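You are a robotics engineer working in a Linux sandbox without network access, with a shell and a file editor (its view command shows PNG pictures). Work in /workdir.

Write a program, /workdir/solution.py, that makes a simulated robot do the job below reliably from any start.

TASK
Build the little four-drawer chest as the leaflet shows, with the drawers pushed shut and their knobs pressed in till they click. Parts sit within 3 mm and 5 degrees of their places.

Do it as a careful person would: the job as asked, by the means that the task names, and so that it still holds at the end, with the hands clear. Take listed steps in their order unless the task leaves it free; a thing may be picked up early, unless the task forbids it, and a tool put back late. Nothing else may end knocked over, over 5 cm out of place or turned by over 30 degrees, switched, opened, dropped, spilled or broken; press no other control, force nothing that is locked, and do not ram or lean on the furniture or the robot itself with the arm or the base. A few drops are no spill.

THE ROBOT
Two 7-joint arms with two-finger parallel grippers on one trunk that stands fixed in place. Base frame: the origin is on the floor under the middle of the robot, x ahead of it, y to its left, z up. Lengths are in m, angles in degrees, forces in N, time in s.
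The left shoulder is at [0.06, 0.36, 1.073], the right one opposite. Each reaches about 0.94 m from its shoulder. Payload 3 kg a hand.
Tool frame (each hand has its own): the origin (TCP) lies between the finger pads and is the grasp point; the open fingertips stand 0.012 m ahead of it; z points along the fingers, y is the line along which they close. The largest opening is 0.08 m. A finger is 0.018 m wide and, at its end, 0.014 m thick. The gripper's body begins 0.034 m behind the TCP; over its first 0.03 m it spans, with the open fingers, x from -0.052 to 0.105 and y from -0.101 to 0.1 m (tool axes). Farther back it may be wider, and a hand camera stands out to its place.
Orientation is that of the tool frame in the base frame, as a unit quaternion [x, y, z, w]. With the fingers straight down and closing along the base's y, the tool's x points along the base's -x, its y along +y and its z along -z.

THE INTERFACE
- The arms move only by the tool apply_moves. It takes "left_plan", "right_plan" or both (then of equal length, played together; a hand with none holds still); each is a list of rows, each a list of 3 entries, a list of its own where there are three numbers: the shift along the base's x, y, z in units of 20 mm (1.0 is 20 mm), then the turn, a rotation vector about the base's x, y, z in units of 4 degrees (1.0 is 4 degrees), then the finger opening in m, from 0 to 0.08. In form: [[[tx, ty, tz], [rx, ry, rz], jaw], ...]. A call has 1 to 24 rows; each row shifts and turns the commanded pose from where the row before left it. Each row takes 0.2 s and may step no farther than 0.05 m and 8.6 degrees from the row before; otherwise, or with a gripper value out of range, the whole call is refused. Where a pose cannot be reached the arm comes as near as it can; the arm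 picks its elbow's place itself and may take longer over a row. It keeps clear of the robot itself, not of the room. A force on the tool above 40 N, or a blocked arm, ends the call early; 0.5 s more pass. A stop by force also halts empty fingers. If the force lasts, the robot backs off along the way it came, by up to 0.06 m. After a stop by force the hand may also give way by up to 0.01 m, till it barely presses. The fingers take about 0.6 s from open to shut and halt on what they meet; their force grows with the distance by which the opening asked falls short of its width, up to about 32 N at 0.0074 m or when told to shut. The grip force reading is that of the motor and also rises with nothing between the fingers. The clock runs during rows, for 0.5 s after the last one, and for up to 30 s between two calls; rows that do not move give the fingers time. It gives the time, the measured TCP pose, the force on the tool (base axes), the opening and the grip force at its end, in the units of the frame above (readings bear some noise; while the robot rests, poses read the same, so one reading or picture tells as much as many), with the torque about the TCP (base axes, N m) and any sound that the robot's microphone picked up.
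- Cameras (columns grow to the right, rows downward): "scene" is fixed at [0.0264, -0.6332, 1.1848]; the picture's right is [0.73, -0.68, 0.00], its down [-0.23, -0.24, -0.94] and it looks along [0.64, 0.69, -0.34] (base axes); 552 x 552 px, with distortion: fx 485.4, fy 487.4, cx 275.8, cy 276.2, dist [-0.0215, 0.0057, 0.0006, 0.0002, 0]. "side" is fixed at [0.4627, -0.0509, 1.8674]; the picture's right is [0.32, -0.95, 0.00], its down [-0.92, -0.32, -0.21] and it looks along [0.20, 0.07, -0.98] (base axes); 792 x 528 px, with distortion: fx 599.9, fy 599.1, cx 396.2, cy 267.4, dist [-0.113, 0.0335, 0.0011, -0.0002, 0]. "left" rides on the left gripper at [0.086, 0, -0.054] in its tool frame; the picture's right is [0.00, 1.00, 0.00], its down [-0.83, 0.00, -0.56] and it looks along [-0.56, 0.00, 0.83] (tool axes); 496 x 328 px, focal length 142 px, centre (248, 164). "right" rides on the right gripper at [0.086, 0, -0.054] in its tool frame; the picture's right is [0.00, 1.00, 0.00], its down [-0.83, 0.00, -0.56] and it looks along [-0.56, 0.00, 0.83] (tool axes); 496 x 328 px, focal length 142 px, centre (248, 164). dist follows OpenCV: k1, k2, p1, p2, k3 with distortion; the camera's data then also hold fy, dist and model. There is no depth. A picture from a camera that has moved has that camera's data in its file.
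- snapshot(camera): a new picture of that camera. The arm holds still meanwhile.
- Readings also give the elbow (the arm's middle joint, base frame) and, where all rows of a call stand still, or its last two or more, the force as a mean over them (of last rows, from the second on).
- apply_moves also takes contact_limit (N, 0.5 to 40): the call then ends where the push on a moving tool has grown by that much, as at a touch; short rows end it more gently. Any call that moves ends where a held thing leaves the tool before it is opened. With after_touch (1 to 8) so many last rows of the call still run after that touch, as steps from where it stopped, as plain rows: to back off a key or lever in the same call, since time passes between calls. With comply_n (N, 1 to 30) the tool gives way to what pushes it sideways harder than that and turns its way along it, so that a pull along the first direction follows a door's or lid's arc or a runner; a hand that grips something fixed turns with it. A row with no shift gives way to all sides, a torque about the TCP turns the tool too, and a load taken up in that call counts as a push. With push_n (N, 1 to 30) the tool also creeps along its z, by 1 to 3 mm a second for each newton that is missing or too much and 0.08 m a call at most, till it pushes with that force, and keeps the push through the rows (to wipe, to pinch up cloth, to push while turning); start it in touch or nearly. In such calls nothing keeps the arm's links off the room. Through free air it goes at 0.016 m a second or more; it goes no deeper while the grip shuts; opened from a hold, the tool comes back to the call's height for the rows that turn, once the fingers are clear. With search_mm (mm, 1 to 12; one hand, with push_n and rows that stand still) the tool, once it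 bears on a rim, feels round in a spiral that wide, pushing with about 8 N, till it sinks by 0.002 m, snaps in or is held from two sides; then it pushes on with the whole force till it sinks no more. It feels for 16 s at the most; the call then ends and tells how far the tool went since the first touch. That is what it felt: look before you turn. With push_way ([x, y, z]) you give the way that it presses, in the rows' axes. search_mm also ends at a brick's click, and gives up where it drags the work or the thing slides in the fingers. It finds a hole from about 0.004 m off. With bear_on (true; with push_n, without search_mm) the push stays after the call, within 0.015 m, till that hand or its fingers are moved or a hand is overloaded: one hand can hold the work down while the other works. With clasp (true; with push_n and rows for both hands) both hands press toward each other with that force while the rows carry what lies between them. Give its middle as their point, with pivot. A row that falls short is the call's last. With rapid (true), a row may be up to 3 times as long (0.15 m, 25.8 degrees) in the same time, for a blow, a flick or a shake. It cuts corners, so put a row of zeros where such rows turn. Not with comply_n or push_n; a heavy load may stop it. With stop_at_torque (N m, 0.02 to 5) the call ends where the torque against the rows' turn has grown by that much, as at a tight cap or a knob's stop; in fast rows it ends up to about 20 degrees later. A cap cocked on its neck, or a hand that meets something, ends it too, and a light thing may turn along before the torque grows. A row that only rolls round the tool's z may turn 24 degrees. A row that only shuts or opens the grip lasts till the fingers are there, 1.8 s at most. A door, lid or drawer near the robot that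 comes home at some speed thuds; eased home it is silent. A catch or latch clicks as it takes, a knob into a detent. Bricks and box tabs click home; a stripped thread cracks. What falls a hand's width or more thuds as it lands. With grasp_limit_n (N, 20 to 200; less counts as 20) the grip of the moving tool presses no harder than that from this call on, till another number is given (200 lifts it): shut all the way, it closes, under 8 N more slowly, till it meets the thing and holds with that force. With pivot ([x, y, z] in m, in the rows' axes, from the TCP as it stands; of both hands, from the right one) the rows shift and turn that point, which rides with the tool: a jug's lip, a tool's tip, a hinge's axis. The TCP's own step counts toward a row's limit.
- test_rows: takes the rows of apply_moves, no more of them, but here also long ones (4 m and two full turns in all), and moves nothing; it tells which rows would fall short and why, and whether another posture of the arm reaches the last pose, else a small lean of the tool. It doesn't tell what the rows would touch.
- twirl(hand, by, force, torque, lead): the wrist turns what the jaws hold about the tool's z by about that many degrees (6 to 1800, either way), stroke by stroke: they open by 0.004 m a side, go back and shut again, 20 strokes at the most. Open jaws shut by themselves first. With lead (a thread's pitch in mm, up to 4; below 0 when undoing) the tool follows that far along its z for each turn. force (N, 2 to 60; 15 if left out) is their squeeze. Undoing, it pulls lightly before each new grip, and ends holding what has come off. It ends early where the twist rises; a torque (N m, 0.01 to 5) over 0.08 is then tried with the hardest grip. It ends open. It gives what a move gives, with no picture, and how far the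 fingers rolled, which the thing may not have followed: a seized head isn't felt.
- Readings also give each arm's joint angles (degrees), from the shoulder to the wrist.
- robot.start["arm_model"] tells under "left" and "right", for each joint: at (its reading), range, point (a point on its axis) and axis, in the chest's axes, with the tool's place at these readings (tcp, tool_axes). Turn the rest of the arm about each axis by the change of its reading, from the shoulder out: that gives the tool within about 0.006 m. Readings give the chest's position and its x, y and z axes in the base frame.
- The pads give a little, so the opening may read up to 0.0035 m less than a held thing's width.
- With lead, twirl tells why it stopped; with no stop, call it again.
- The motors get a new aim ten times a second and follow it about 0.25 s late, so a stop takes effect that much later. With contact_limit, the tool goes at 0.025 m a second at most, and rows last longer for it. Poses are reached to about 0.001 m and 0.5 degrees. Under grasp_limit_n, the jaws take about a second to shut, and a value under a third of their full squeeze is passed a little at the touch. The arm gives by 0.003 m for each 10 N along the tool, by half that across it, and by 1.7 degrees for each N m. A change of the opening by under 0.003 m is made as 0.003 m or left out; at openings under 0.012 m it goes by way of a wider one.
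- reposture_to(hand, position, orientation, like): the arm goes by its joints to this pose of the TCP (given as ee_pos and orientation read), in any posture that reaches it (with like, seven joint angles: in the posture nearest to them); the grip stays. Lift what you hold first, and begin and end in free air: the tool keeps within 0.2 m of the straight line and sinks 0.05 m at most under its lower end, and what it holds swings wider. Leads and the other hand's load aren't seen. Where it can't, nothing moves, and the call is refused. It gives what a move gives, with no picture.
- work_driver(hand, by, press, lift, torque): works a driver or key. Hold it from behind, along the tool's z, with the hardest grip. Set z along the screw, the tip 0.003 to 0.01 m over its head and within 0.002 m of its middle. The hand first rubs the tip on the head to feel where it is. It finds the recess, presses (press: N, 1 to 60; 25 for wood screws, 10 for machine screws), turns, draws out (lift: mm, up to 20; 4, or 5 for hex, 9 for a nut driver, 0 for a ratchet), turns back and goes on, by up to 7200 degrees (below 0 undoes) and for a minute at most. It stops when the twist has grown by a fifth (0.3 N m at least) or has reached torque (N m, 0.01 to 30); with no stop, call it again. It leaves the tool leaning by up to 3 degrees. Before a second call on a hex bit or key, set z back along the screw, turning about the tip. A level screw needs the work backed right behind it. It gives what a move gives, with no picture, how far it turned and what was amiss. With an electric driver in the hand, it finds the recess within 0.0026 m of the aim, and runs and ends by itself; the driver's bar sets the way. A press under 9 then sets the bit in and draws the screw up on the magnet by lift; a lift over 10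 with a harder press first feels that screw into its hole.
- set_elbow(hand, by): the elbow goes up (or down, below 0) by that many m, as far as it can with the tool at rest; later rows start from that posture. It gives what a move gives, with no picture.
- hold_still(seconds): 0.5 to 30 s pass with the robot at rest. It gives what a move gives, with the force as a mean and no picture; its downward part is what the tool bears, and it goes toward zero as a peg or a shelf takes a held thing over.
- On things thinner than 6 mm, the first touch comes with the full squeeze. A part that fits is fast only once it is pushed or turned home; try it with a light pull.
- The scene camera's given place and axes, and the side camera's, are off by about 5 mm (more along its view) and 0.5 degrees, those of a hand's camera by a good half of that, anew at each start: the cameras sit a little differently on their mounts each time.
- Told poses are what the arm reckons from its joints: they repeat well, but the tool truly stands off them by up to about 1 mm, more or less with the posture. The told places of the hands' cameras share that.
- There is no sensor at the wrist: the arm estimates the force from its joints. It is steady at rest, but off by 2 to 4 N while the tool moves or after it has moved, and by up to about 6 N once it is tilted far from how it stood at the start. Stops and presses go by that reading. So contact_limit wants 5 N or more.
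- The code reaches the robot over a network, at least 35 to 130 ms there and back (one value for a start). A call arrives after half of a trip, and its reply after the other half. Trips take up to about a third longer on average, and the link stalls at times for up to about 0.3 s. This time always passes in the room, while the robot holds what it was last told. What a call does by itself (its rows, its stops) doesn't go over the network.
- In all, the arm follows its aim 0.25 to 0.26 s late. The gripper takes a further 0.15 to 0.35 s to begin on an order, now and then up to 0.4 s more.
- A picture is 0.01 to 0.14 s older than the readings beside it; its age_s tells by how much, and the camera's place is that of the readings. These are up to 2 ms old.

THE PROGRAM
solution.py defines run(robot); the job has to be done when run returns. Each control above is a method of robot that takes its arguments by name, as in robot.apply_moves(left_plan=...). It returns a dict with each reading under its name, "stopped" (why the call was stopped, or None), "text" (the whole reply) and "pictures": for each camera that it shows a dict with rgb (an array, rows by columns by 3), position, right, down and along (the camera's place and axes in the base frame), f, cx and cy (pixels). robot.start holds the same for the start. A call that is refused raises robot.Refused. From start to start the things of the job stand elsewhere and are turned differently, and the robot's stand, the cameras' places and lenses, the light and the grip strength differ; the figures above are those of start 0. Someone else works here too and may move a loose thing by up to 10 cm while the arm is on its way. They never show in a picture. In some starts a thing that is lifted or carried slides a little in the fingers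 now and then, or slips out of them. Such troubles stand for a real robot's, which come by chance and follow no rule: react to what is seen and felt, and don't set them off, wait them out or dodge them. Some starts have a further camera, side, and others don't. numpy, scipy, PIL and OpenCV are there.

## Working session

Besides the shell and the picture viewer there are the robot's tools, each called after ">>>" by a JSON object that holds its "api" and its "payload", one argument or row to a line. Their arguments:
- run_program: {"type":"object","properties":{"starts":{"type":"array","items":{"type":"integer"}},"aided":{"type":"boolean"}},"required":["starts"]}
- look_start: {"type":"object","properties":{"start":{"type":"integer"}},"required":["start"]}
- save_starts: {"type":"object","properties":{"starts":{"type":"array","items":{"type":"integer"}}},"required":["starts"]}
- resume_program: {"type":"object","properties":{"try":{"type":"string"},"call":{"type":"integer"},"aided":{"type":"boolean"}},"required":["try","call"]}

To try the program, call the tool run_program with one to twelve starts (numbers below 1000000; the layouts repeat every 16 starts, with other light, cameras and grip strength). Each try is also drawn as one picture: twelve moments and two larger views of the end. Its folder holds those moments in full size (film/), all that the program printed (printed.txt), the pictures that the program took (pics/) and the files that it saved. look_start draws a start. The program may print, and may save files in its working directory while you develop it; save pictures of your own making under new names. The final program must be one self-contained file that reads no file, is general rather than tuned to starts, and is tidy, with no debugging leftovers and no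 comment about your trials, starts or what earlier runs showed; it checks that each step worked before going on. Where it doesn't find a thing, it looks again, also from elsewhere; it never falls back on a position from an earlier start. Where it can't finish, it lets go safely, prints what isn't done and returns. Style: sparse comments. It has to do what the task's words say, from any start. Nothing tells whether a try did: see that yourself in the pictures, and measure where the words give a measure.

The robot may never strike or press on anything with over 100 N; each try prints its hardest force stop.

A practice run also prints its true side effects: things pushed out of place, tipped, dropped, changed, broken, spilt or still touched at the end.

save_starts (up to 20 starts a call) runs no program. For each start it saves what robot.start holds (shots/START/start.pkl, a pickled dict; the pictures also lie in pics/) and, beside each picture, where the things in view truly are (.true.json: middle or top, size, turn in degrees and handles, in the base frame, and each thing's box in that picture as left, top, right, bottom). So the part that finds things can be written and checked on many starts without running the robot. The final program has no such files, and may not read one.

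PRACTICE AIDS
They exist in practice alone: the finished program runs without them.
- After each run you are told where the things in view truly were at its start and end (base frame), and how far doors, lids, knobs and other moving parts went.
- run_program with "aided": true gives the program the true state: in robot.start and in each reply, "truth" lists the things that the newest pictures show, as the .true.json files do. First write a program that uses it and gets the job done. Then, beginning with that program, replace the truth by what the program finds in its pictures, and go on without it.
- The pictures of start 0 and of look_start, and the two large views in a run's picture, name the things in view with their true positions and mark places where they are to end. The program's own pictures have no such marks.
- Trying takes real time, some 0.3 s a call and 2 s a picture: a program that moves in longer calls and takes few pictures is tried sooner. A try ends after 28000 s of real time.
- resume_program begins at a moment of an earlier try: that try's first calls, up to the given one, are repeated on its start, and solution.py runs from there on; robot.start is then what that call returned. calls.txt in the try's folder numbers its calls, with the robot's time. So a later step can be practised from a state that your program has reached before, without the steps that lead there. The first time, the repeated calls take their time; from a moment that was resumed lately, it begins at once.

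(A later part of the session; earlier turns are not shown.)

```bash
cd /workdir && cat src/f_arm.py src/g_world.py src/h_mover.py
```

```text
# ---------------------------------------------------------------- arms

OPEN = 0.08
DOWN = np.diag([-1.0, 1.0, -1.0, 1.0])


class Trouble(Exception):
    """A step went wrong; missing is the part that has to be looked for again, if any."""

    def __init__(self, message, missing=None):
        super().__init__(message)
        self.missing = missing


def tool_at(p, heading, tilt=0, flip=False):
    """Fingers down, leaning by tilt toward heading; the camera is behind them, or ahead if flipped."""
    return frame(p) @ turn("z", heading) @ turn("y", -tilt) @ turn("z", 180 * flip) @ DOWN


def raised(T, dz):
    return shifted(T, UP * dz)


def at_height(T, z):
    return raised(T, z - T[2, 3])


def sampled(poses, length, degrees):
    """The poses with more of them in between, at most so far apart."""
    dense = [poses[0]]
    for A, B in zip(poses, poses[1:]):
        off, angle = apart(A, B)
        count, d = int(np.ceil(max(off / length, angle / degrees))), between(A, B)
        dense += [nudged(A, d * (i + 1) / count) for i in range(count)]
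    return dense


class Arm:
    def __init__(self, robot, hand, state):
        self.robot, self.hand, self.state = robot, hand, state
        chest = frame(state["chest position"], np.array(state["chest axes"]).T)
        self.chain = Chain(state["arm_model"][hand], chest)
        self.eye = Eye(hand)
        self.jaw = OPEN
        self.other = self.held = self.grip_used = None
        self.clicks = 0
        self.aim = self.pose

    def reading(self, name):
        return np.array(self.state[f"{self.hand}_{name}"])

    @property
    def pose(self):
        return frame(self.reading("ee_pos"), Rotation.from_quat(self.reading("orientation")).as_matrix())

    @property
    def force(self):
        return self.reading("wrist_force")

    @property
    def width(self):
        return float(self.reading("gripper_width"))

    @property
    def joints(self):
        return np.radians(self.reading("joint angles"))

    def call(self, control, **arguments):
        reply = getattr(self.robot, control)(**arguments)
        self.state.update(reply)
        off, angle = apart(self.aim, self.pose)
        if reply["stopped"] or "push_n" in arguments or off > 1.3 * MM or angle > 0.7:
            self.aim = self.pose
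        self.clicks += bool(re.search("heard:.*(snap|click)", reply["text"]))
        if self.held and ("left the tool" in (reply["stopped"] or "") or self.width < 2 * MM):
            part, self.held = self.held, None
            part.pose, part.hand = self.pose @ part.pose, None
            raise Trouble(f"the {part.name} slipped out of the fingers", part)
        return reply

    def row(self, step):
        return [[float(v) / 0.02 for v in step[:3]], [float(v) / 4 for v in np.degrees(step[3:])], float(self.jaw)]

    def play(self, steps, **options):
        steps, start = steps or [np.zeros(6)], self.aim
        for i in range(0, len(steps), 24):
            self.aim = functools.reduce(nudged, steps[i:i + 24], self.aim)
            reply = self.call("apply_moves", **{self.hand + "_plan": [self.row(s) for s in steps[i:i + 24]]}, **options)
            if reply["stopped"]:
                break
        if apart(start, self.aim)[0] > 0.03:
            self.aim = nudged(self.aim, between(self.aim, self.pose) / 2)
        return reply

    def steps(self, poses, pace):
        """Eased steps through the poses, each at most pace long."""
        steps, here = [], self.aim
        for T in poses:
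            d = between(here, T)
            size = max(np.linalg.norm(d[:3]) / pace, np.degrees(np.linalg.norm(d[3:])) / 8)
            if size < 1e-3 and len(poses) > 1:
                continue
            share = np.ones(max(1, int(np.ceil(size))))
            if len(share) > 1:
                share = np.r_[0.35, share[1:], 0.65, 0.25]
            steps += [d * s for s in share / share.sum()] + [np.zeros(6)] * int(size > 1)
            here = T
        return steps

    def go(self, *poses, pace=0.04, jaw=None, **options):
        if jaw is not None:
            self.jaw = jaw
        for way in (poses, poses[-1:]):
            reply = self.play(self.steps(way, pace), **options)
            off, angle = apart(self.pose, poses[-1])
            if reply["stopped"] or off > 0.01 or off < 1.3 * MM and angle < 0.7:
                break
        return reply

    def shift(self, d, pace=0.015, **options):
        rows = max(1, int(np.ceil(np.linalg.norm(d) / pace)))
        return self.play([np.r_[d / rows, 0, 0, 0]] * rows, **options)

    def feel(self, d, limit=6):
        """Moves by d unless the hand touches something first; tells whether it did."""
        return bool(self.shift(d, 0.005, contact_limit=limit)["stopped"])

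    def press(self, way, force, rows=4, **options):
        self.rest(rows, push_n=force, push_way=[float(v) for v in way], **options)

    def rest(self, rows=2, **options):
        return self.play([np.zeros(6)] * rows, **options)

    def grip(self, jaw, **options):
        self.jaw = jaw
        self.rest(1, **options)
        return self.width

    def look(self):
        picture = self.robot.snapshot(camera=self.hand)["pictures"][self.hand]
        return View(picture, self.eye, self.width, self.other.pose)

    def raise_elbow(self):
        """Brings the elbow back up if it has drifted to one side."""
        shoulder, elbow, wrist = self.chain.forward(self.joints[None])[2][0, [1, 3, 5]]
        if abs((elbow - shoulder) @ unit(np.cross(UP, wrist - shoulder))) > 0.09:
            self.call("set_elbow", hand=self.hand, by=0.25)

    def can_follow(self, *poses):
        chain = (self.aim,) + poses
        rows = [self.row(between(A, B)) for A, B in zip(chain, poses)]
        return "fall short" not in self.robot.test_rows(**{self.hand + "_plan": rows})["text"]

    def reposture(self, T, like):
        return self.call("reposture_to", hand=self.hand, position=T[:3, 3].tolist(),
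                         orientation=Rotation.from_matrix(T[:3, :3]).as_quat().tolist(), like=np.degrees(like).tolist())


def make_arms(robot):
    state = dict(robot.start)
    left, right = (Arm(robot, hand, state) for hand in HANDS)
    left.other, right.other = right, left
    return left, right



# ---------------------------------------------------------------- the bench and what is on it

FACING = turn("z", -90)
GOOD = 0.45
DOWEL_SEATS = [mm(x, 0, 104) for x in (-PITCH, PITCH)]
DRAWER_SEATS = [mm(x, -3.5, z) for z in (22, 73) for x in (-PITCH / 2, PITCH / 2)]
KNOB_SEAT = mm(0, -52, 22)


class Part(Thing):
    """A part of the chest; seat is its pose on the plinth, home its pose on the rack or board that holds it."""

    def __init__(self, name, shape, seat=None, holder=None, home=None):
        super().__init__(name, shape)
        self.seat, self.holder, self.home = seat, holder, home
        self.fitted, self.origin = False, None


class World:
    def __init__(self):
        self.bench, self.leaflet = Thing("bench", BENCH), Thing("leaflet", BENCH)
        self.rack, self.board = rack, board = Thing("rack", RACK), Thing("board", BOARD)
        self.chest = Part("plinth", PLINTH)
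        self.panels = [Part("left side panel", LEFT_SIDE, mm(-PITCH, 3, 14), rack, mm(-99, -82, 9)),
                       Part("right side panel", RIGHT_SIDE, mm(PITCH, 3, 14), rack, mm(31, -82, 9)),
                       Part("middle panel", MIDDLE, mm(0, -3.5, 14), rack, mm(-34, -85, 9)),
                       Part("back panel", BACK, mm(0, 47.3, 22), rack, mm(106, -70, 9) @ turn("z", 90))]
        self.dowels = [Part("dowel", DOWEL) for _ in DOWEL_SEATS]
        self.top = Part("top", TOP, mm(0, 0, 118))
        self.drawers = [Part("drawer", DRAWER, None, board, mm(x, 47, 9)) for x in COLUMNS]
        self.knobs = [Part("knob", KNOB, None, board, mm(x - 0.6, -79, 18)) for x in COLUMNS]
        self.parts = [self.chest, *self.panels, *self.dowels, self.top, *self.drawers, *self.knobs]
        self.walls = joined([(PLINTH, np.eye(4))] + [(part.shape, part.seat) for part in self.panels])
        self.carcass = joined([(self.walls, np.eye(4)), (TOP, self.top.seat)])

    @property
    def level(self):
        return self.bench.pose[2, 3]

    @property
    def scene(self):
        """Everything with a known pose that can hide something."""
        return [t for t in [self.rack, self.board] + self.parts if t.pose is not None]

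    def obstacles(self, *but):
        return [t for t in self.scene + [self.bench, self.leaflet] if t.pose is not None and not t.hand and t not in but]

    def ground(self, point):
        """The height of the flat surface under a point."""
        for plate in (self.rack, self.board):
            p = move(inv(plate.pose), point)
            if (np.abs(p[:2]) < plate.shape.high[:2]).all():
                return plate.pose[2, 3] + 9 * MM
        return self.level

    def stood(self, pose, shape):
        """The pose raised or lowered till the shape rests on the surface under its middle."""
        return raised(pose, self.ground(move(pose, shape.middle)) - move(pose, shape.points)[:, 2].min())

    def vacant(self, part, pose, margin=-2.5 * MM):
        return not any(touch(part.shape, pose, t.shape, t.pose, margin) for t in self.obstacles(part, self.leaflet))

    def attach(self, part, seat):
        """Notes the part as fitted. Those of the carcass become one shape with the plinth."""
        part.seat, part.fitted, part.hand = seat, True, None
        if part.holder is not self.board:
            part.pose = None
            built = [(p.shape, p.seat) for p in self.parts if p.fitted and p.holder is not self.board]
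            self.chest.shape = joined([(PLINTH, np.eye(4))] + built)
        self.follow_chest()

    def follow_chest(self):
        for part in self.drawers + self.knobs:
            if part.fitted:
                part.pose = self.chest.pose @ part.seat

    def chart(self, views, scene=()):
        return Chart(views, self.bench.pose, (-0.04, 0.42, -0.56, 0.56), scene=scene)

    def choose(self, views, thing, poses, spread=ON_BENCH, enough=GOOD):
        """Gives the thing the best matching of the poses, or none."""
        outcomes = [(0.0, None)]
        for pose in poses:
            thing.pose = pose
            points, others = move(pose, thing.shape.points[::7]), [t for t in self.scene if t is not thing]
            best = sorted(views, key=lambda v: -v.sees(points, others).sum() / apart(v.camera, pose)[0] ** 2)[:4]
            fit(best, {thing: spread}, self.scene, (3, 2, 1.2))
            outcomes.append((thing.match * thing.count / (thing.count + 15), thing.pose))
        thing.match, thing.pose = max(outcomes, key=lambda o: o[0])
        if thing.match < enough:
            thing.pose = None
        return thing.pose is not None

    def find_fixtures(self, views):
        """Finds rack and board, each as one shape with the parts that it holds."""
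        chart, found = self.chart(views), []
        for plate in (self.rack, self.board):
            stored = [(part.shape, part.home) for part in self.parts if part.holder is plate]
            loaded = Thing(plate.name, joined([(plate.shape, np.eye(4))] + stored, 3))
            poses = [T for _, T in chart.scan(loaded.shape, np.eye(4), np.arange(-115, -64, 1.5), 3)]
            self.choose(views, loaded, poses, sigmas(20, 20, 5, 0, 0, 10), 0.3)
            found.append(loaded)
        if all(loaded.pose is not None for loaded in found):
            self.rack.pose, self.board.pose = (loaded.pose for loaded in found)
            self.set_level((self.rack.pose[2, 3] + self.board.pose[2, 3]) / 2)
            return True

    def set_level(self, z):
        self.bench.pose = at_height(self.bench.pose, z)
        for thing in self.scene:
            thing.pose = self.stood(thing.pose, thing.shape) if thing in self.parts else at_height(thing.pose, z)

    def find_leaflet(self, views):
        """The leaflet as steps that lean back from its white foot."""
        chart = Chart(views, self.bench.pose, (0.28, 0.46, -0.56, 0.56), 4 * MM, self.scene)
        light = chart.blend(0, lambda picture: picture.min(2, keepdims=True), 0.1)[..., 0]
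        white = ndimage.binary_opening(light > 0.75 * np.percentile(light, 96), iterations=2)
        cells = chart.corner + np.argwhere(white & (white.sum(1, keepdims=True) > 25)) * chart.cell
        if len(cells):
            front, y = cells[:, 0].min(), np.median(cells[:, 1])
            boxes = [(front + 0.3 * z, 0.6, y - 0.33, y + 0.33, z, z + 0.03) for z in np.arange(0, 0.3, 0.03)]
            self.leaflet.shape, self.leaflet.pose = Shape(np.array(boxes) / MM, step=12), self.bench.pose

    def find_by_edges(self, views, part):
        chart, poses = self.chart(views), []
        for lift in (0, 9):
            for score, T in chart.scan(part.shape, mm(0, 0, lift), np.arange(0, 180, 3), 12):
                if abs(self.ground(T[:3, 3]) - T[2, 3]) < 2 * MM and self.vacant(part, T, -5 * MM):
                    poses.append((score, T))
        poses = [T @ turn("z", a) for _, T in sorted(poses, key=lambda p: -p[0])[:3] for a in (0, 180)]
        return self.choose(views, part, poses)

    def find_dowel(self, views, dowel):
        disc = cv2.getStructuringElement(cv2.MORPH_ELLIPSE, (9, 9))

        def streak(picture):
            warmth = np.log((picture[..., 0] + 15) / (picture[..., 2] + 15))
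            return np.clip(cv2.morphologyEx(cv2.GaussianBlur(warmth, (0, 0), 1), cv2.MORPH_TOPHAT, disc), 0, 0.2)[..., None]

        chart = self.chart(views, [t for t in self.scene if t in self.parts])
        score = cv2.GaussianBlur(np.minimum(*(chart.blend(z, streak) for z in (0.016, 0.027))), (0, 0), 1)
        score -= np.maximum(*(cv2.morphologyEx(score, cv2.MORPH_OPEN, np.ones(n)) for n in ((1, 13), (13, 1))))
        poses = [self.stood(frame(p), DOWEL) for p in chart.points(peaks(score, 7, 80), 0)]
        others = [part for part in self.obstacles(dowel) if part in self.parts]
        poses = [T for T in poses if self.vacant(dowel, raised(T, 4 * MM), -3 * MM)
                 and all(part.shape.distance((inv(part.pose) @ T)[:3, 3]) > 6 * MM for part in others)]
        return self.choose(views, dowel, poses[:6], sigmas(4, 4, 0, 0, 0, 0), 0.45)

    def find(self, views, part):
        return self.find_dowel(views, part) if part.shape is DOWEL else self.find_by_edges(views, part)

    def take_stock(self, views, eyes):
        """Finds the parts, then refines them together with the cameras. Returns those not found."""
        stored = [part for part in self.parts if part.holder]
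        for part in stored:
            part.pose = part.holder.pose @ part.home
        for part in (self.chest, self.top):
            self.find_by_edges(views, part)
        for lift in (2, 2, 0):
            free = {thing: sigmas(2, 2, lift, 0, 0, 1) for thing in self.scene}
            fit(views, free | {eye: sigmas(1, 1, 1, 0.3, 0.3, 0.3) for eye in eyes}, reaches=(2, 1.2))
            sunk = [p.pose[2, 3] - self.stood(p.pose, p.shape)[2, 3] for p in self.scene if p in self.parts]
            self.set_level((self.rack.pose[2, 3] + self.board.pose[2, 3]) / 2 + np.median(sunk))
        for dowel in self.dowels:
            self.find_dowel(views, dowel)
        self.find_leaflet(views)
        return [part for part in self.parts if part.pose is None]


# ---------------------------------------------------------------- moving among the things

REST_POSTURE = np.radians([0, -6, 0, 130, 0, 55, 0])
HAND_BODY = [(-24, 24, -105, 105, -106, -33), (-55, -20, -19, 19, -83, -39), (20, 90, -15, 15, -101, -60),
             (74, 96, -14, 14, -62, -45), (80, 107, -14, 14, -80, -57), (-48, 48, -48, 48, -230, -106)]


@functools.lru_cache(None)
def hand_shape(jaw_mm):
    j = jaw_mm / 2
    finger = [(-9, 9, j, j + 14.5, -6, 12.4), (-10.5, 10.5, j + 2, j + 20, -14, -6), (-11, 11, j + 6, j + 26, -36, -14)]
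    return Shape(finger + [(a, b, -d, -c, e, f) for a, b, c, d, e, f in finger] + HAND_BODY, step=4)


def hand_at(T, jaw):
    return Thing("hand", hand_shape(round(jaw / MM)), T)


def clear(poses, jaw, things, margin=MM, held=None):
    """Whether the hand, and what it holds, keeps off the things at all these poses."""
    movers = [hand_at(np.eye(4), jaw)] + [held] * bool(held)
    return not any(touch(m.shape, T @ m.pose, t.shape, t.pose, margin) for T in poses for m in movers for t in things)


def in_range(arm, poses):
    return all(np.linalg.norm(move(T, (0, 0, -0.21)) - arm.chain.shoulder) < 0.81 for T in poses)


class Mover:
    """Picks arms, postures and routes. An option is (arm, the tool poses it has to follow, a note for the caller)."""

    def __init__(self, robot):
        self.robot, self.world, self.arms = robot, World(), make_arms(robot)
        self.steadying = None

    def obstacles(self, arm, *but):
        other = arm.other
        return self.world.obstacles(*but) + [hand_at(other.pose, other.jaw)] * (other is self.steadying)

    def nearest_arms(self, *poses):
        return sorted(self.arms, key=lambda arm: max(np.linalg.norm(T[:3, 3] - arm.chain.shoulder) for T in poses))

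    def home(self, arm):
        heading, (x, y, _) = yaw_of(self.world.bench.pose), arm.chain.shoulder
        return flat(x, y, self.world.level + 0.33, heading) @ tool_at((0.35, 0, 0.02), 0)

    def aloft(self, arm, T):
        """A pose over T that is high enough, and far enough from the leaflet, for the arm to change its posture."""
        bench = self.world.bench.pose
        x, y, _ = move(inv(bench), T[:3, 3])
        if arm.other is self.steadying:
            y = (y + move(inv(bench), self.home(arm)[:3, 3])[1]) / 2
        return frame(move(bench, (min(x, 0.1), y, 0.32)), T[:3, :3])

    def route(self, arm, B):
        """The lowest way to B that keeps clear of things: up, across and down."""
        A, things, bench = arm.pose, self.obstacles(arm), self.world.bench.pose
        d = between(A, B)
        corners = [nudged(A, np.r_[axis * (axis @ d[:3]), d[3:] / 2]) for axis in bench[:3, :2].T]
        low, jaw = max(A[2, 3], B[2, 3]), max(arm.jaw, arm.width)
        for margin in (0.011, 0.002):
            for z in np.arange(low, max(low + 0.01, self.world.level + 0.42), 0.012):
                if z > low + 0.01 and not clear([at_height(A, z), at_height(B, z)], jaw, things, 0):
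                    break
                for via in [[]] + [[corner] for corner in corners]:
                    legs = [at_height(T, z) for T in [A, *via, B]]
                    if clear(sampled(legs, 0.015, 8), jaw, things, margin, arm.held):
                        return legs + [B]
        raise Trouble("no free way for the hand")

    def travel(self, arm, T, jaw=None):
        arm.go(*self.route(arm, T), pace=0.03 if arm.held else 0.045, jaw=jaw)
        off, angle = apart(arm.pose, T)
        if off > 0.006 or angle > 3:
            raise Trouble(f"the {arm.hand} hand did not get to its place")

    def retire(self, arm):
        home = self.home(arm)
        if arm is self.steadying or apart(arm.pose, home)[0] < 0.03:
            return
        arm.raise_elbow()
        way = self.route(arm, home)
        if arm.can_follow(*way):
            arm.go(*way, pace=0.045)
        elif not arm.held:
            self.reposture(arm, home, REST_POSTURE)

    def reposture(self, arm, T, like):
        arm.go(*self.route(arm, self.aloft(arm, arm.pose)), pace=0.045)
        try:
            arm.reposture(T, like)
        except self.robot.Refused:
            return False
        return True

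    def ease(self, arm, poses, q):
        """For each posture at the first pose: its least margin, in degrees, while it follows the poses."""
        things = [t for t in self.world.obstacles(self.world.leaflet)]
        worst = np.full(len(q), 25.0)
        for T in sampled(poses, 0.08, 20)[1:] or poses:
            alive = worst > 0
            if not alive.any():
                break
            q = q.copy()
            q[alive], reached, joints = arm.chain.solve(T, q[alive], 5)
            forearm = np.linspace(joints[:, 3], joints[:, 5], 4, axis=1)
            room = np.min([t.shape.distance(move(inv(t.pose), forearm)) for t in things], (0, 2)) - 0.07
            elbow = joints[:, 3, 2] - arm.chain.shoulder[2] + 0.06
            worst[alive] = np.min([worst[alive], arm.chain.margin(q[alive]), room * 500, elbow * 200], 0) * reached
        return worst

    def postures(self, arm, poses):
        """Postures at the first pose from which the arm can follow the poses, the easiest first."""
        if not in_range(arm, poses):
            return []
        seeds = np.random.default_rng(0).uniform(*arm.chain.limits.T, (32, 7)) * (0.3, 0.5, 0.2, 1, 1, 0.8, 1)
        seeds[:, 0] += np.arctan2(*(poses[0][:2, 3] - arm.chain.shoulder[:2])[::-1])
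        q, reached, _ = arm.chain.solve(poses[0], seeds, 30)
        q = q[reached & (np.abs(q[:, 2]) < 1.2)]
        ease = self.ease(arm, poses[:1] + poses, q)
        kept = []
        for i in np.argsort(10 * np.abs(q[:, 2]) + 2 * np.abs(q[:, 4]) - ease):
            if ease[i] > 3 and all(np.abs(q[i] - other).max() > 0.5 for other in kept):
                kept.append(q[i])
        return kept

    def choose(self, options):
        """The first option that its arm can follow, after a change of posture if need be; None if there is none."""
        later = []
        for arm in set(self.arms) - {self.steadying}:
            arm.raise_elbow()
        for option in options:
            arm, poses, _ = option
            if not in_range(arm, poses):
                continue
            top = max(arm.pose[2, 3], self.world.level + 0.22)
            way = [at_height(arm.pose, top), at_height(poses[0], top)] + poses
            if self.ease(arm, [arm.pose] + way, arm.joints[None])[0] > 3:
                self.retire(arm.other)
                if arm.can_follow(*way):
                    return option
            later.append(option)
            if len(later) % 6 == 0 and (option := self.choose_posture(later[-6:])):
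                return option
        return self.choose_posture(later[len(later) // 6 * 6:])

    def choose_posture(self, options):
        for option in options:
            arm, poses, _ = option
            high = self.aloft(arm, poses[0])
            way = [at_height(poses[0], self.world.level + 0.22)] + poses
            for q in [] if arm.held else self.postures(arm, [high] + way)[:2]:
                self.retire(arm.other)
                if self.reposture(arm, high, q) and arm.can_follow(*way):
                    return option
```

```bash
cd /workdir && cat src/i_seer.py src/j_handler.py
```

```text
# ---------------------------------------------------------------- looking

# Places of the hand over the bench: x, y, z, heading, tilt.
SURVEY = [(0.14, 0.27, 0.21, 0, 0), (0.17, 0.20, 0.21, -70, 0), (0.17, 0.30, 0.21, 70, 0), (0.22, 0.25, 0.21, 0, 20),
          (0.13, 0.03, 0.21, 0, 0), (0.20, 0.00, 0.19, -50, 15), (0.20, -0.02, 0.19, 50, 15),
          (0.17, -0.20, 0.17, 0, 0), (0.20, -0.19, 0.17, 70, 0), (0.23, -0.30, 0.17, 0, 15), (0.20, -0.34, 0.17, -70, 0)]
STANDING = sigmas(1.5, 1.5, 0.5, 0, 0, 1.5)
HELD = sigmas(1.2, 0.3, 1.2, 0.3, 0.8, 0.3)


class Seer(Mover):
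    def views_from(self, places):
        views = []
        for x, y, z, heading, tilt in places:
            poses = [self.world.bench.pose @ tool_at((x, y, z + dz), heading, tilt) for dz in (0, 0.05, 0.1)]
            option = self.choose((arm, [T], None) for T in poses for arm in self.nearest_arms(T)
                                 if arm is not self.steadying and not arm.held
                                 and clear([T], OPEN, self.obstacles(arm), 0.015))
            if option:
                arm, (T,), _ = option
                self.travel(arm, T, OPEN)
                views.append(arm.look())
        return views

    def find_bench(self):
        views = [View(self.robot.start["pictures"][arm.hand], arm.eye, arm.width, arm.other.pose) for arm in self.arms]
        for view in views:
            calibrate_on_fingers(view)
        level = min(arm.chain.shoulder[2] for arm in self.arms) - 0.29
        for bearing in (0, -45, 45):
            mat = find_mat(views, level)
            self.world.bench.pose = turn("z", bearing) @ frame((0.5, 0, level)) if mat is None else mat
            views += self.views_from([(0, -0.1, 0.25, 0, 0), (0.13, 0.1, 0.25, 0, 0)])
            mat = find_mat(views, level)
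            if mat is not None:
                self.world.bench.pose = find_mat(views, bench_height(views, mat))
                return
        raise Trouble("the work mat was not found")

    def survey(self):
        world, views = self.world, []
        for offset in ((0, 0, 0, 0, 0), (-0.04, 0.05, 0.02, 0, 0), (0, -0.06, 0, -20, 0)):
            views += self.views_from(np.add(SURVEY, offset))
            if world.find_fixtures(views):
                break
        else:
            raise Trouble("rack and board were not found")
        for part in world.take_stock(views, [arm.eye for arm in self.arms]):
            self.search(part)

    def search(self, part):
        """Looks for a part round the place where it was last known, then all over the bench."""
        rounds, views, last = [SURVEY, np.add(SURVEY, (-0.03, 0.06, -0.04, 20, 0))], [], part.pose
        if last is not None:
            x, y, _ = move(inv(self.world.bench.pose), last[:3, 3])
            x = np.clip(x, 0.05, 0.22)
            rounds.insert(0, [(x, y, 0.16, heading, 10) for heading in (-60, 0, 60)])
        for places in rounds:
            part.pose = last
            views += self.views_from(places)
            if self.world.find(views, part):
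                return
        raise Trouble(f"the {part.name} was not found")

    def sight(self, view, thing, enough=GOOD):
        """Refines the pose of a thing that stands on something; returns by how much it was off."""
        before = thing.pose
        spreads = [np.r_[size, size, 0, 0, 0, min(0.5 * size / thing.shape.radius, 0.3)] for size in (0.007, 0.025)]
        if refine(view, thing, STANDING, spreads, self.world.scene) < enough:
            thing.pose = before
            raise Trouble(f"the {thing.name} is not where it was", thing)
        self.world.follow_chest()
        return np.linalg.norm(thing.pose[:3, 3] - before[:3, 3])

    def sight_held(self, view, part):
        """Measures how the part lies between the fingers, where it may have slid."""
        before, near, wide = part.pose, HELD, sigmas(9, 0, 9, 0, 2, 0)
        if part.shape is DOWEL:  # too small to tell how far off it is; a touch tells that
            near, wide = sigmas(1.2, 0.3, 0.4, 0.2, 0.2, 0), sigmas(0, 0, 9, 0, 0, 0)
        if refine(view, part, near, [wide], self.world.scene) < 0.4:
            part.pose = before


# ---------------------------------------------------------------- picking up and putting down

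# The tool's pose in the part's frame, the opening to come with, and the width read when it is held.
Grip = namedtuple("Grip", "pose jaw width")
FRONT_TILT = 47


def grips(point, headings, tilts, jaw, width, flip=False):
    return [Grip(tool_at(np.array(point) * MM, heading, tilt, flip), jaw * MM, width * MM)
            for tilt in tilts for heading in headings]


PANEL_GRIPS = grips((0, 0, 90), (90, -90), (0, 15, 28), 32, 12)
BACK_GRIPS = [grip for x in (-34, 34) for grip in grips((x, 0, 87.5), (0, 180), (0, 12), 22, 6)]
DOWEL_GRIPS = grips((0, 0, 33), range(0, 360, 30), (0, 20, 36), 24, 7)
TOP_GRIPS = grips((0, 0, 33), (0, 180), (0, 20, 35), 40, 14)
DRAWER_GRIPS = grips((0, -43.5, 41), (90,), (FRONT_TILT,), 59, 54, True)
KNOB_GRIPS = grips((0, -11, 9.3), (90,), (FRONT_TILT,), 30, 16.5, True)
SHIFTING_GRIPS = {DRAWER: grips((0, -42, 44), (0, 180), (0, 15), 26, 9),
                  KNOB: grips((0, -6.7, 7), (90, -90), (0, 20), 30, 16.5)
                  + grips((0, 0, 8), (0, 180), (0, 15), 38, 25.4)}


def backed(T, height):
    """The tool drawn back along its fingers till it is so much higher."""
    return shifted(T, T[:3, 2] * height / T[2, 2])


def lifted(take):
    """Where the tool takes a thing first: up, and a hand that leans far also back, from under what overhangs it."""
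    return backed(raised(take, 0.012), 0.03 * (take[2, 2] > -0.72))


def leaning(corner, roll, pitch):
    """A panel's lean that makes one corner of its foot the lowest point."""
    return frame(corner) @ turn("y", np.sign(corner[0]) * roll) @ turn("x", -np.sign(corner[1]) * pitch) @ frame(-corner)


def misfit(shape, T, seat):
    """How far the lower part of a shape is from its seat, as a share of what is allowed."""
    points = shape.points[shape.points[:, 2] < 0.02]
    return np.abs((move(T, points) - move(seat, points)) / (0.003, 0.003, 0.0025)).max()


class Handler(Seer):
    def carries(self, parts, grips, ref, ways):
        """Options for taking one of the parts along one of the ways, which are its poses in the frame of ref."""
        for part, grip, way in itertools.product(parts, grips, ways):
            take, put = part.pose @ grip.pose, [ref.pose @ X @ grip.pose for X in way]
            top = max(take[2, 3] + 0.11, put[0][2, 3])
            poses = [backed(take, 0.055), take, lifted(take), at_height(lifted(take), top), at_height(put[0], top), *put]
            for arm in self.nearest_arms(take, put[-1]):
                if arm is not self.steadying and in_range(arm, poses):
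                    taking = [raised(poses[0], 0.08)] + poses[:4]
                    if (clear(sampled(taking[2::-1] + taking[1:], 0.015, 9), grip.jaw, self.obstacles(arm))
                            and clear(sampled(poses[4:], 0.015, 9), grip.jaw, self.obstacles(arm, part))):
                        yield arm, poses, (part, grip, way)

    def fetch(self, parts, grips, ref, ways):
        """Picks up one of the parts; returns the arm and the way that suits its grip, or None."""
        option = self.choose(self.carries(parts, grips, ref, ways))
        if option:
            arm, _, (part, grip, way) = option
            self.grasp(arm, part, grip)
            return arm, way

    def grasp(self, arm, part, grip):
        def take():
            return part.pose @ grip.pose

        hover = move(part.pose, part.shape.points)[:, 2].max() - take()[2, 3] + 0.022
        arm.jaw, planned = grip.jaw, part.pose
        self.travel(arm, backed(take(), max(hover + 0.02, 0.055)))
        for _ in range(4):
            moved = self.sight(arm.look(), part)
            if apart(planned, part.pose)[0] > 0.012:
                raise Trouble(f"the {part.name} has been moved")
            if moved < 1.5 * MM and arm.pose[2, 3] < take()[2, 3] + hover + 0.01:
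                break
            arm.go(backed(take(), hover), pace=0.02)
        if arm.feel(between(arm.aim, take())[:3]) and arm.pose[2, 3] > take()[2, 3] + 2.5 * MM:
            raise Trouble(f"the fingers met something on their way to the {part.name}", part)
        arm.grip(0)
        arm.rest()
        if abs(arm.width - grip.width) > 3 * MM:
            arm.grip(grip.jaw)
            raise Trouble(f"the fingers missed the {part.name}", part)
        arm.grip_used, arm.held, part.origin = grip, part, part.pose
        offset = (inv(arm.pose) @ take())[:3, 3] * (1, 0, 1)
        part.pose, part.hand = shifted(inv(grip.pose), offset), arm.hand
        taken = arm.aim
        arm.go(raised(taken, 0.012), lifted(taken), pace=0.008)

    def release(self, arm, away):
        part, arm.held = arm.held, None
        part.pose, part.hand = arm.pose @ part.pose, None
        arm.grip(arm.grip_used.jaw)
        arm.rest(1)
        arm.shift(away, 0.01)

    def tool_for(self, arm, pose):
        return pose @ inv(arm.held.pose)

    def short(self, arm, pose, way):
        """How far the held part still has to go along the way to get to a pose."""
        return between(arm.pose @ arm.held.pose, pose)[:3] @ way

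    def advance(self, arm, pose, limit=6):
        """Moves the held part to a pose, by the hand's true lean, unless it touches something first."""
        reached = frame(arm.aim[:3, 3], arm.pose[:3, :3]) @ arm.held.pose
        return arm.feel(between(reached, pose)[:3], limit)

    def observe(self, arm, ref):
        """Measures the held part and the chest in one picture."""
        view, chest = arm.look(), self.world.chest
        self.sight_held(view, arm.held)
        if self.sight(view, chest, 0.4) > 0.012:
            raise Trouble("the chest has been moved")
        if ref is not chest:
            fit([view], {ref: sigmas(0.7, 0.7, 0.1, 0, 0, 0.5)}, self.world.scene, (2, 1.2))

    def align(self, arm, ref, X):
        """Brings the held part to X in the frame of ref, as the hand's camera sees the two."""
        for look in range(4):
            self.observe(arm, ref)
            goal = self.tool_for(arm, ref.pose @ X)
            off, angle = apart(arm.aim, goal)
            if look and off < MM and angle < 0.4:
                break
            arm.go(goal, pace=0.008)

    def straight_in(self, arm, goal, depth):
        if not self.advance(arm, raised(goal, depth + 0.002)):
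            self.advance(arm, raised(goal, -0.008))
        arm.press(-UP, 10, 3)
        early = self.short(arm, goal, -UP) - depth
        if abs(early) < 2 * MM:
            arm.press(-UP, 10, 2, search_mm=3)
        elif early > -7 * MM:
            return early

    def corner_first(self, arm, goal, corner):
        """Dips a corner of the leaning panel into its slot, slides it to the slot's end and side, and rights it."""
        side, end = np.sign(corner[:2])
        stages = [(-2, -2.5, 5, 1.5), (-2, 1, 5, 1.5), (-2, 2, 5, 0), (1.5, 2, 5, 0), (2.5, 2, 0, 0)]
        poses = [goal @ mm(side * x, end * y, 7) @ leaning(corner, roll, pitch) for x, y, roll, pitch in stages]
        arm.go(self.tool_for(arm, raised(poses[0], 0.008)), pace=0.008)
        self.advance(arm, raised(poses[0], -0.005), 5)
        tools = sampled([self.tool_for(arm, T) for T in poses], 0.002, 1)
        arm.play([between(A, B) for A, B in zip(tools, tools[1:])], push_n=6, push_way=[0, 0, -1])

    def lower(self, arm, seat, depth, corner=None):
        """Lowers the held part into its seat on the chest, which it enters so far above it."""
        part, chest = arm.held, self.world.chest
        self.travel(arm, self.tool_for(arm, raised(chest.pose @ seat, depth + 0.018)))
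        for _ in range(4):
            self.align(arm, chest, raised(seat, depth + 0.01))
            goal = chest.pose @ seat
            if corner is not None:
                self.corner_first(arm, goal, corner)
            elif early := self.straight_in(arm, goal, depth):
                self.feel_held(arm, early)
            if 2 * MM < self.short(arm, goal, -UP) < depth - 5 * MM:
                arm.feel(-UP * (self.short(arm, goal, -UP) + 0.004), 15)
            arm.press(-UP, 12, 3)
            self.observe(arm, chest)
            if misfit(part.shape, arm.pose @ part.pose, chest.pose @ seat) < 1:
                self.release(arm, UP * 0.04)
                self.world.attach(part, seat)
                return
            arm.shift(UP * (depth + 0.012 - self.short(arm, goal, -UP)), 0.006)
        raise Trouble(f"the {part.name} does not go into its seat")

    def feel_held(self, arm, early):
        """The held part touched so much too early: moves it along the camera's line of sight to agree."""
        ray = arm.held.pose[:3, 3] - arm.eye.pose[:3, 3]
        if abs(early) < 0.009:
            arm.held.pose = shifted(arm.held.pose, -ray * early / (arm.pose[2, :3] @ ray))

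    def set_down(self, arm, pose):
        part = arm.held
        self.travel(arm, self.tool_for(arm, raised(pose, 0.018)))
        self.sight_held(arm.look(), part)
        arm.go(self.tool_for(arm, raised(pose, 0.01)), pace=0.008)
        arm.feel(-UP * 0.018, 5)
        self.release(arm, UP * 0.04)
        part.pose = pose
        self.sight(arm.look(), part)

    def relocate(self, parts, grips, places):
        """Sets one of the parts down at one of the places."""
        bench = self.world.bench
        ways = [[inv(bench.pose) @ raised(T, 0.015), inv(bench.pose) @ T] for T in places]
        for way in ways:
            taken = self.fetch(parts, grips, bench, [way])
            if taken:
                self.set_down(taken[0], bench.pose @ way[-1])
                return True
```

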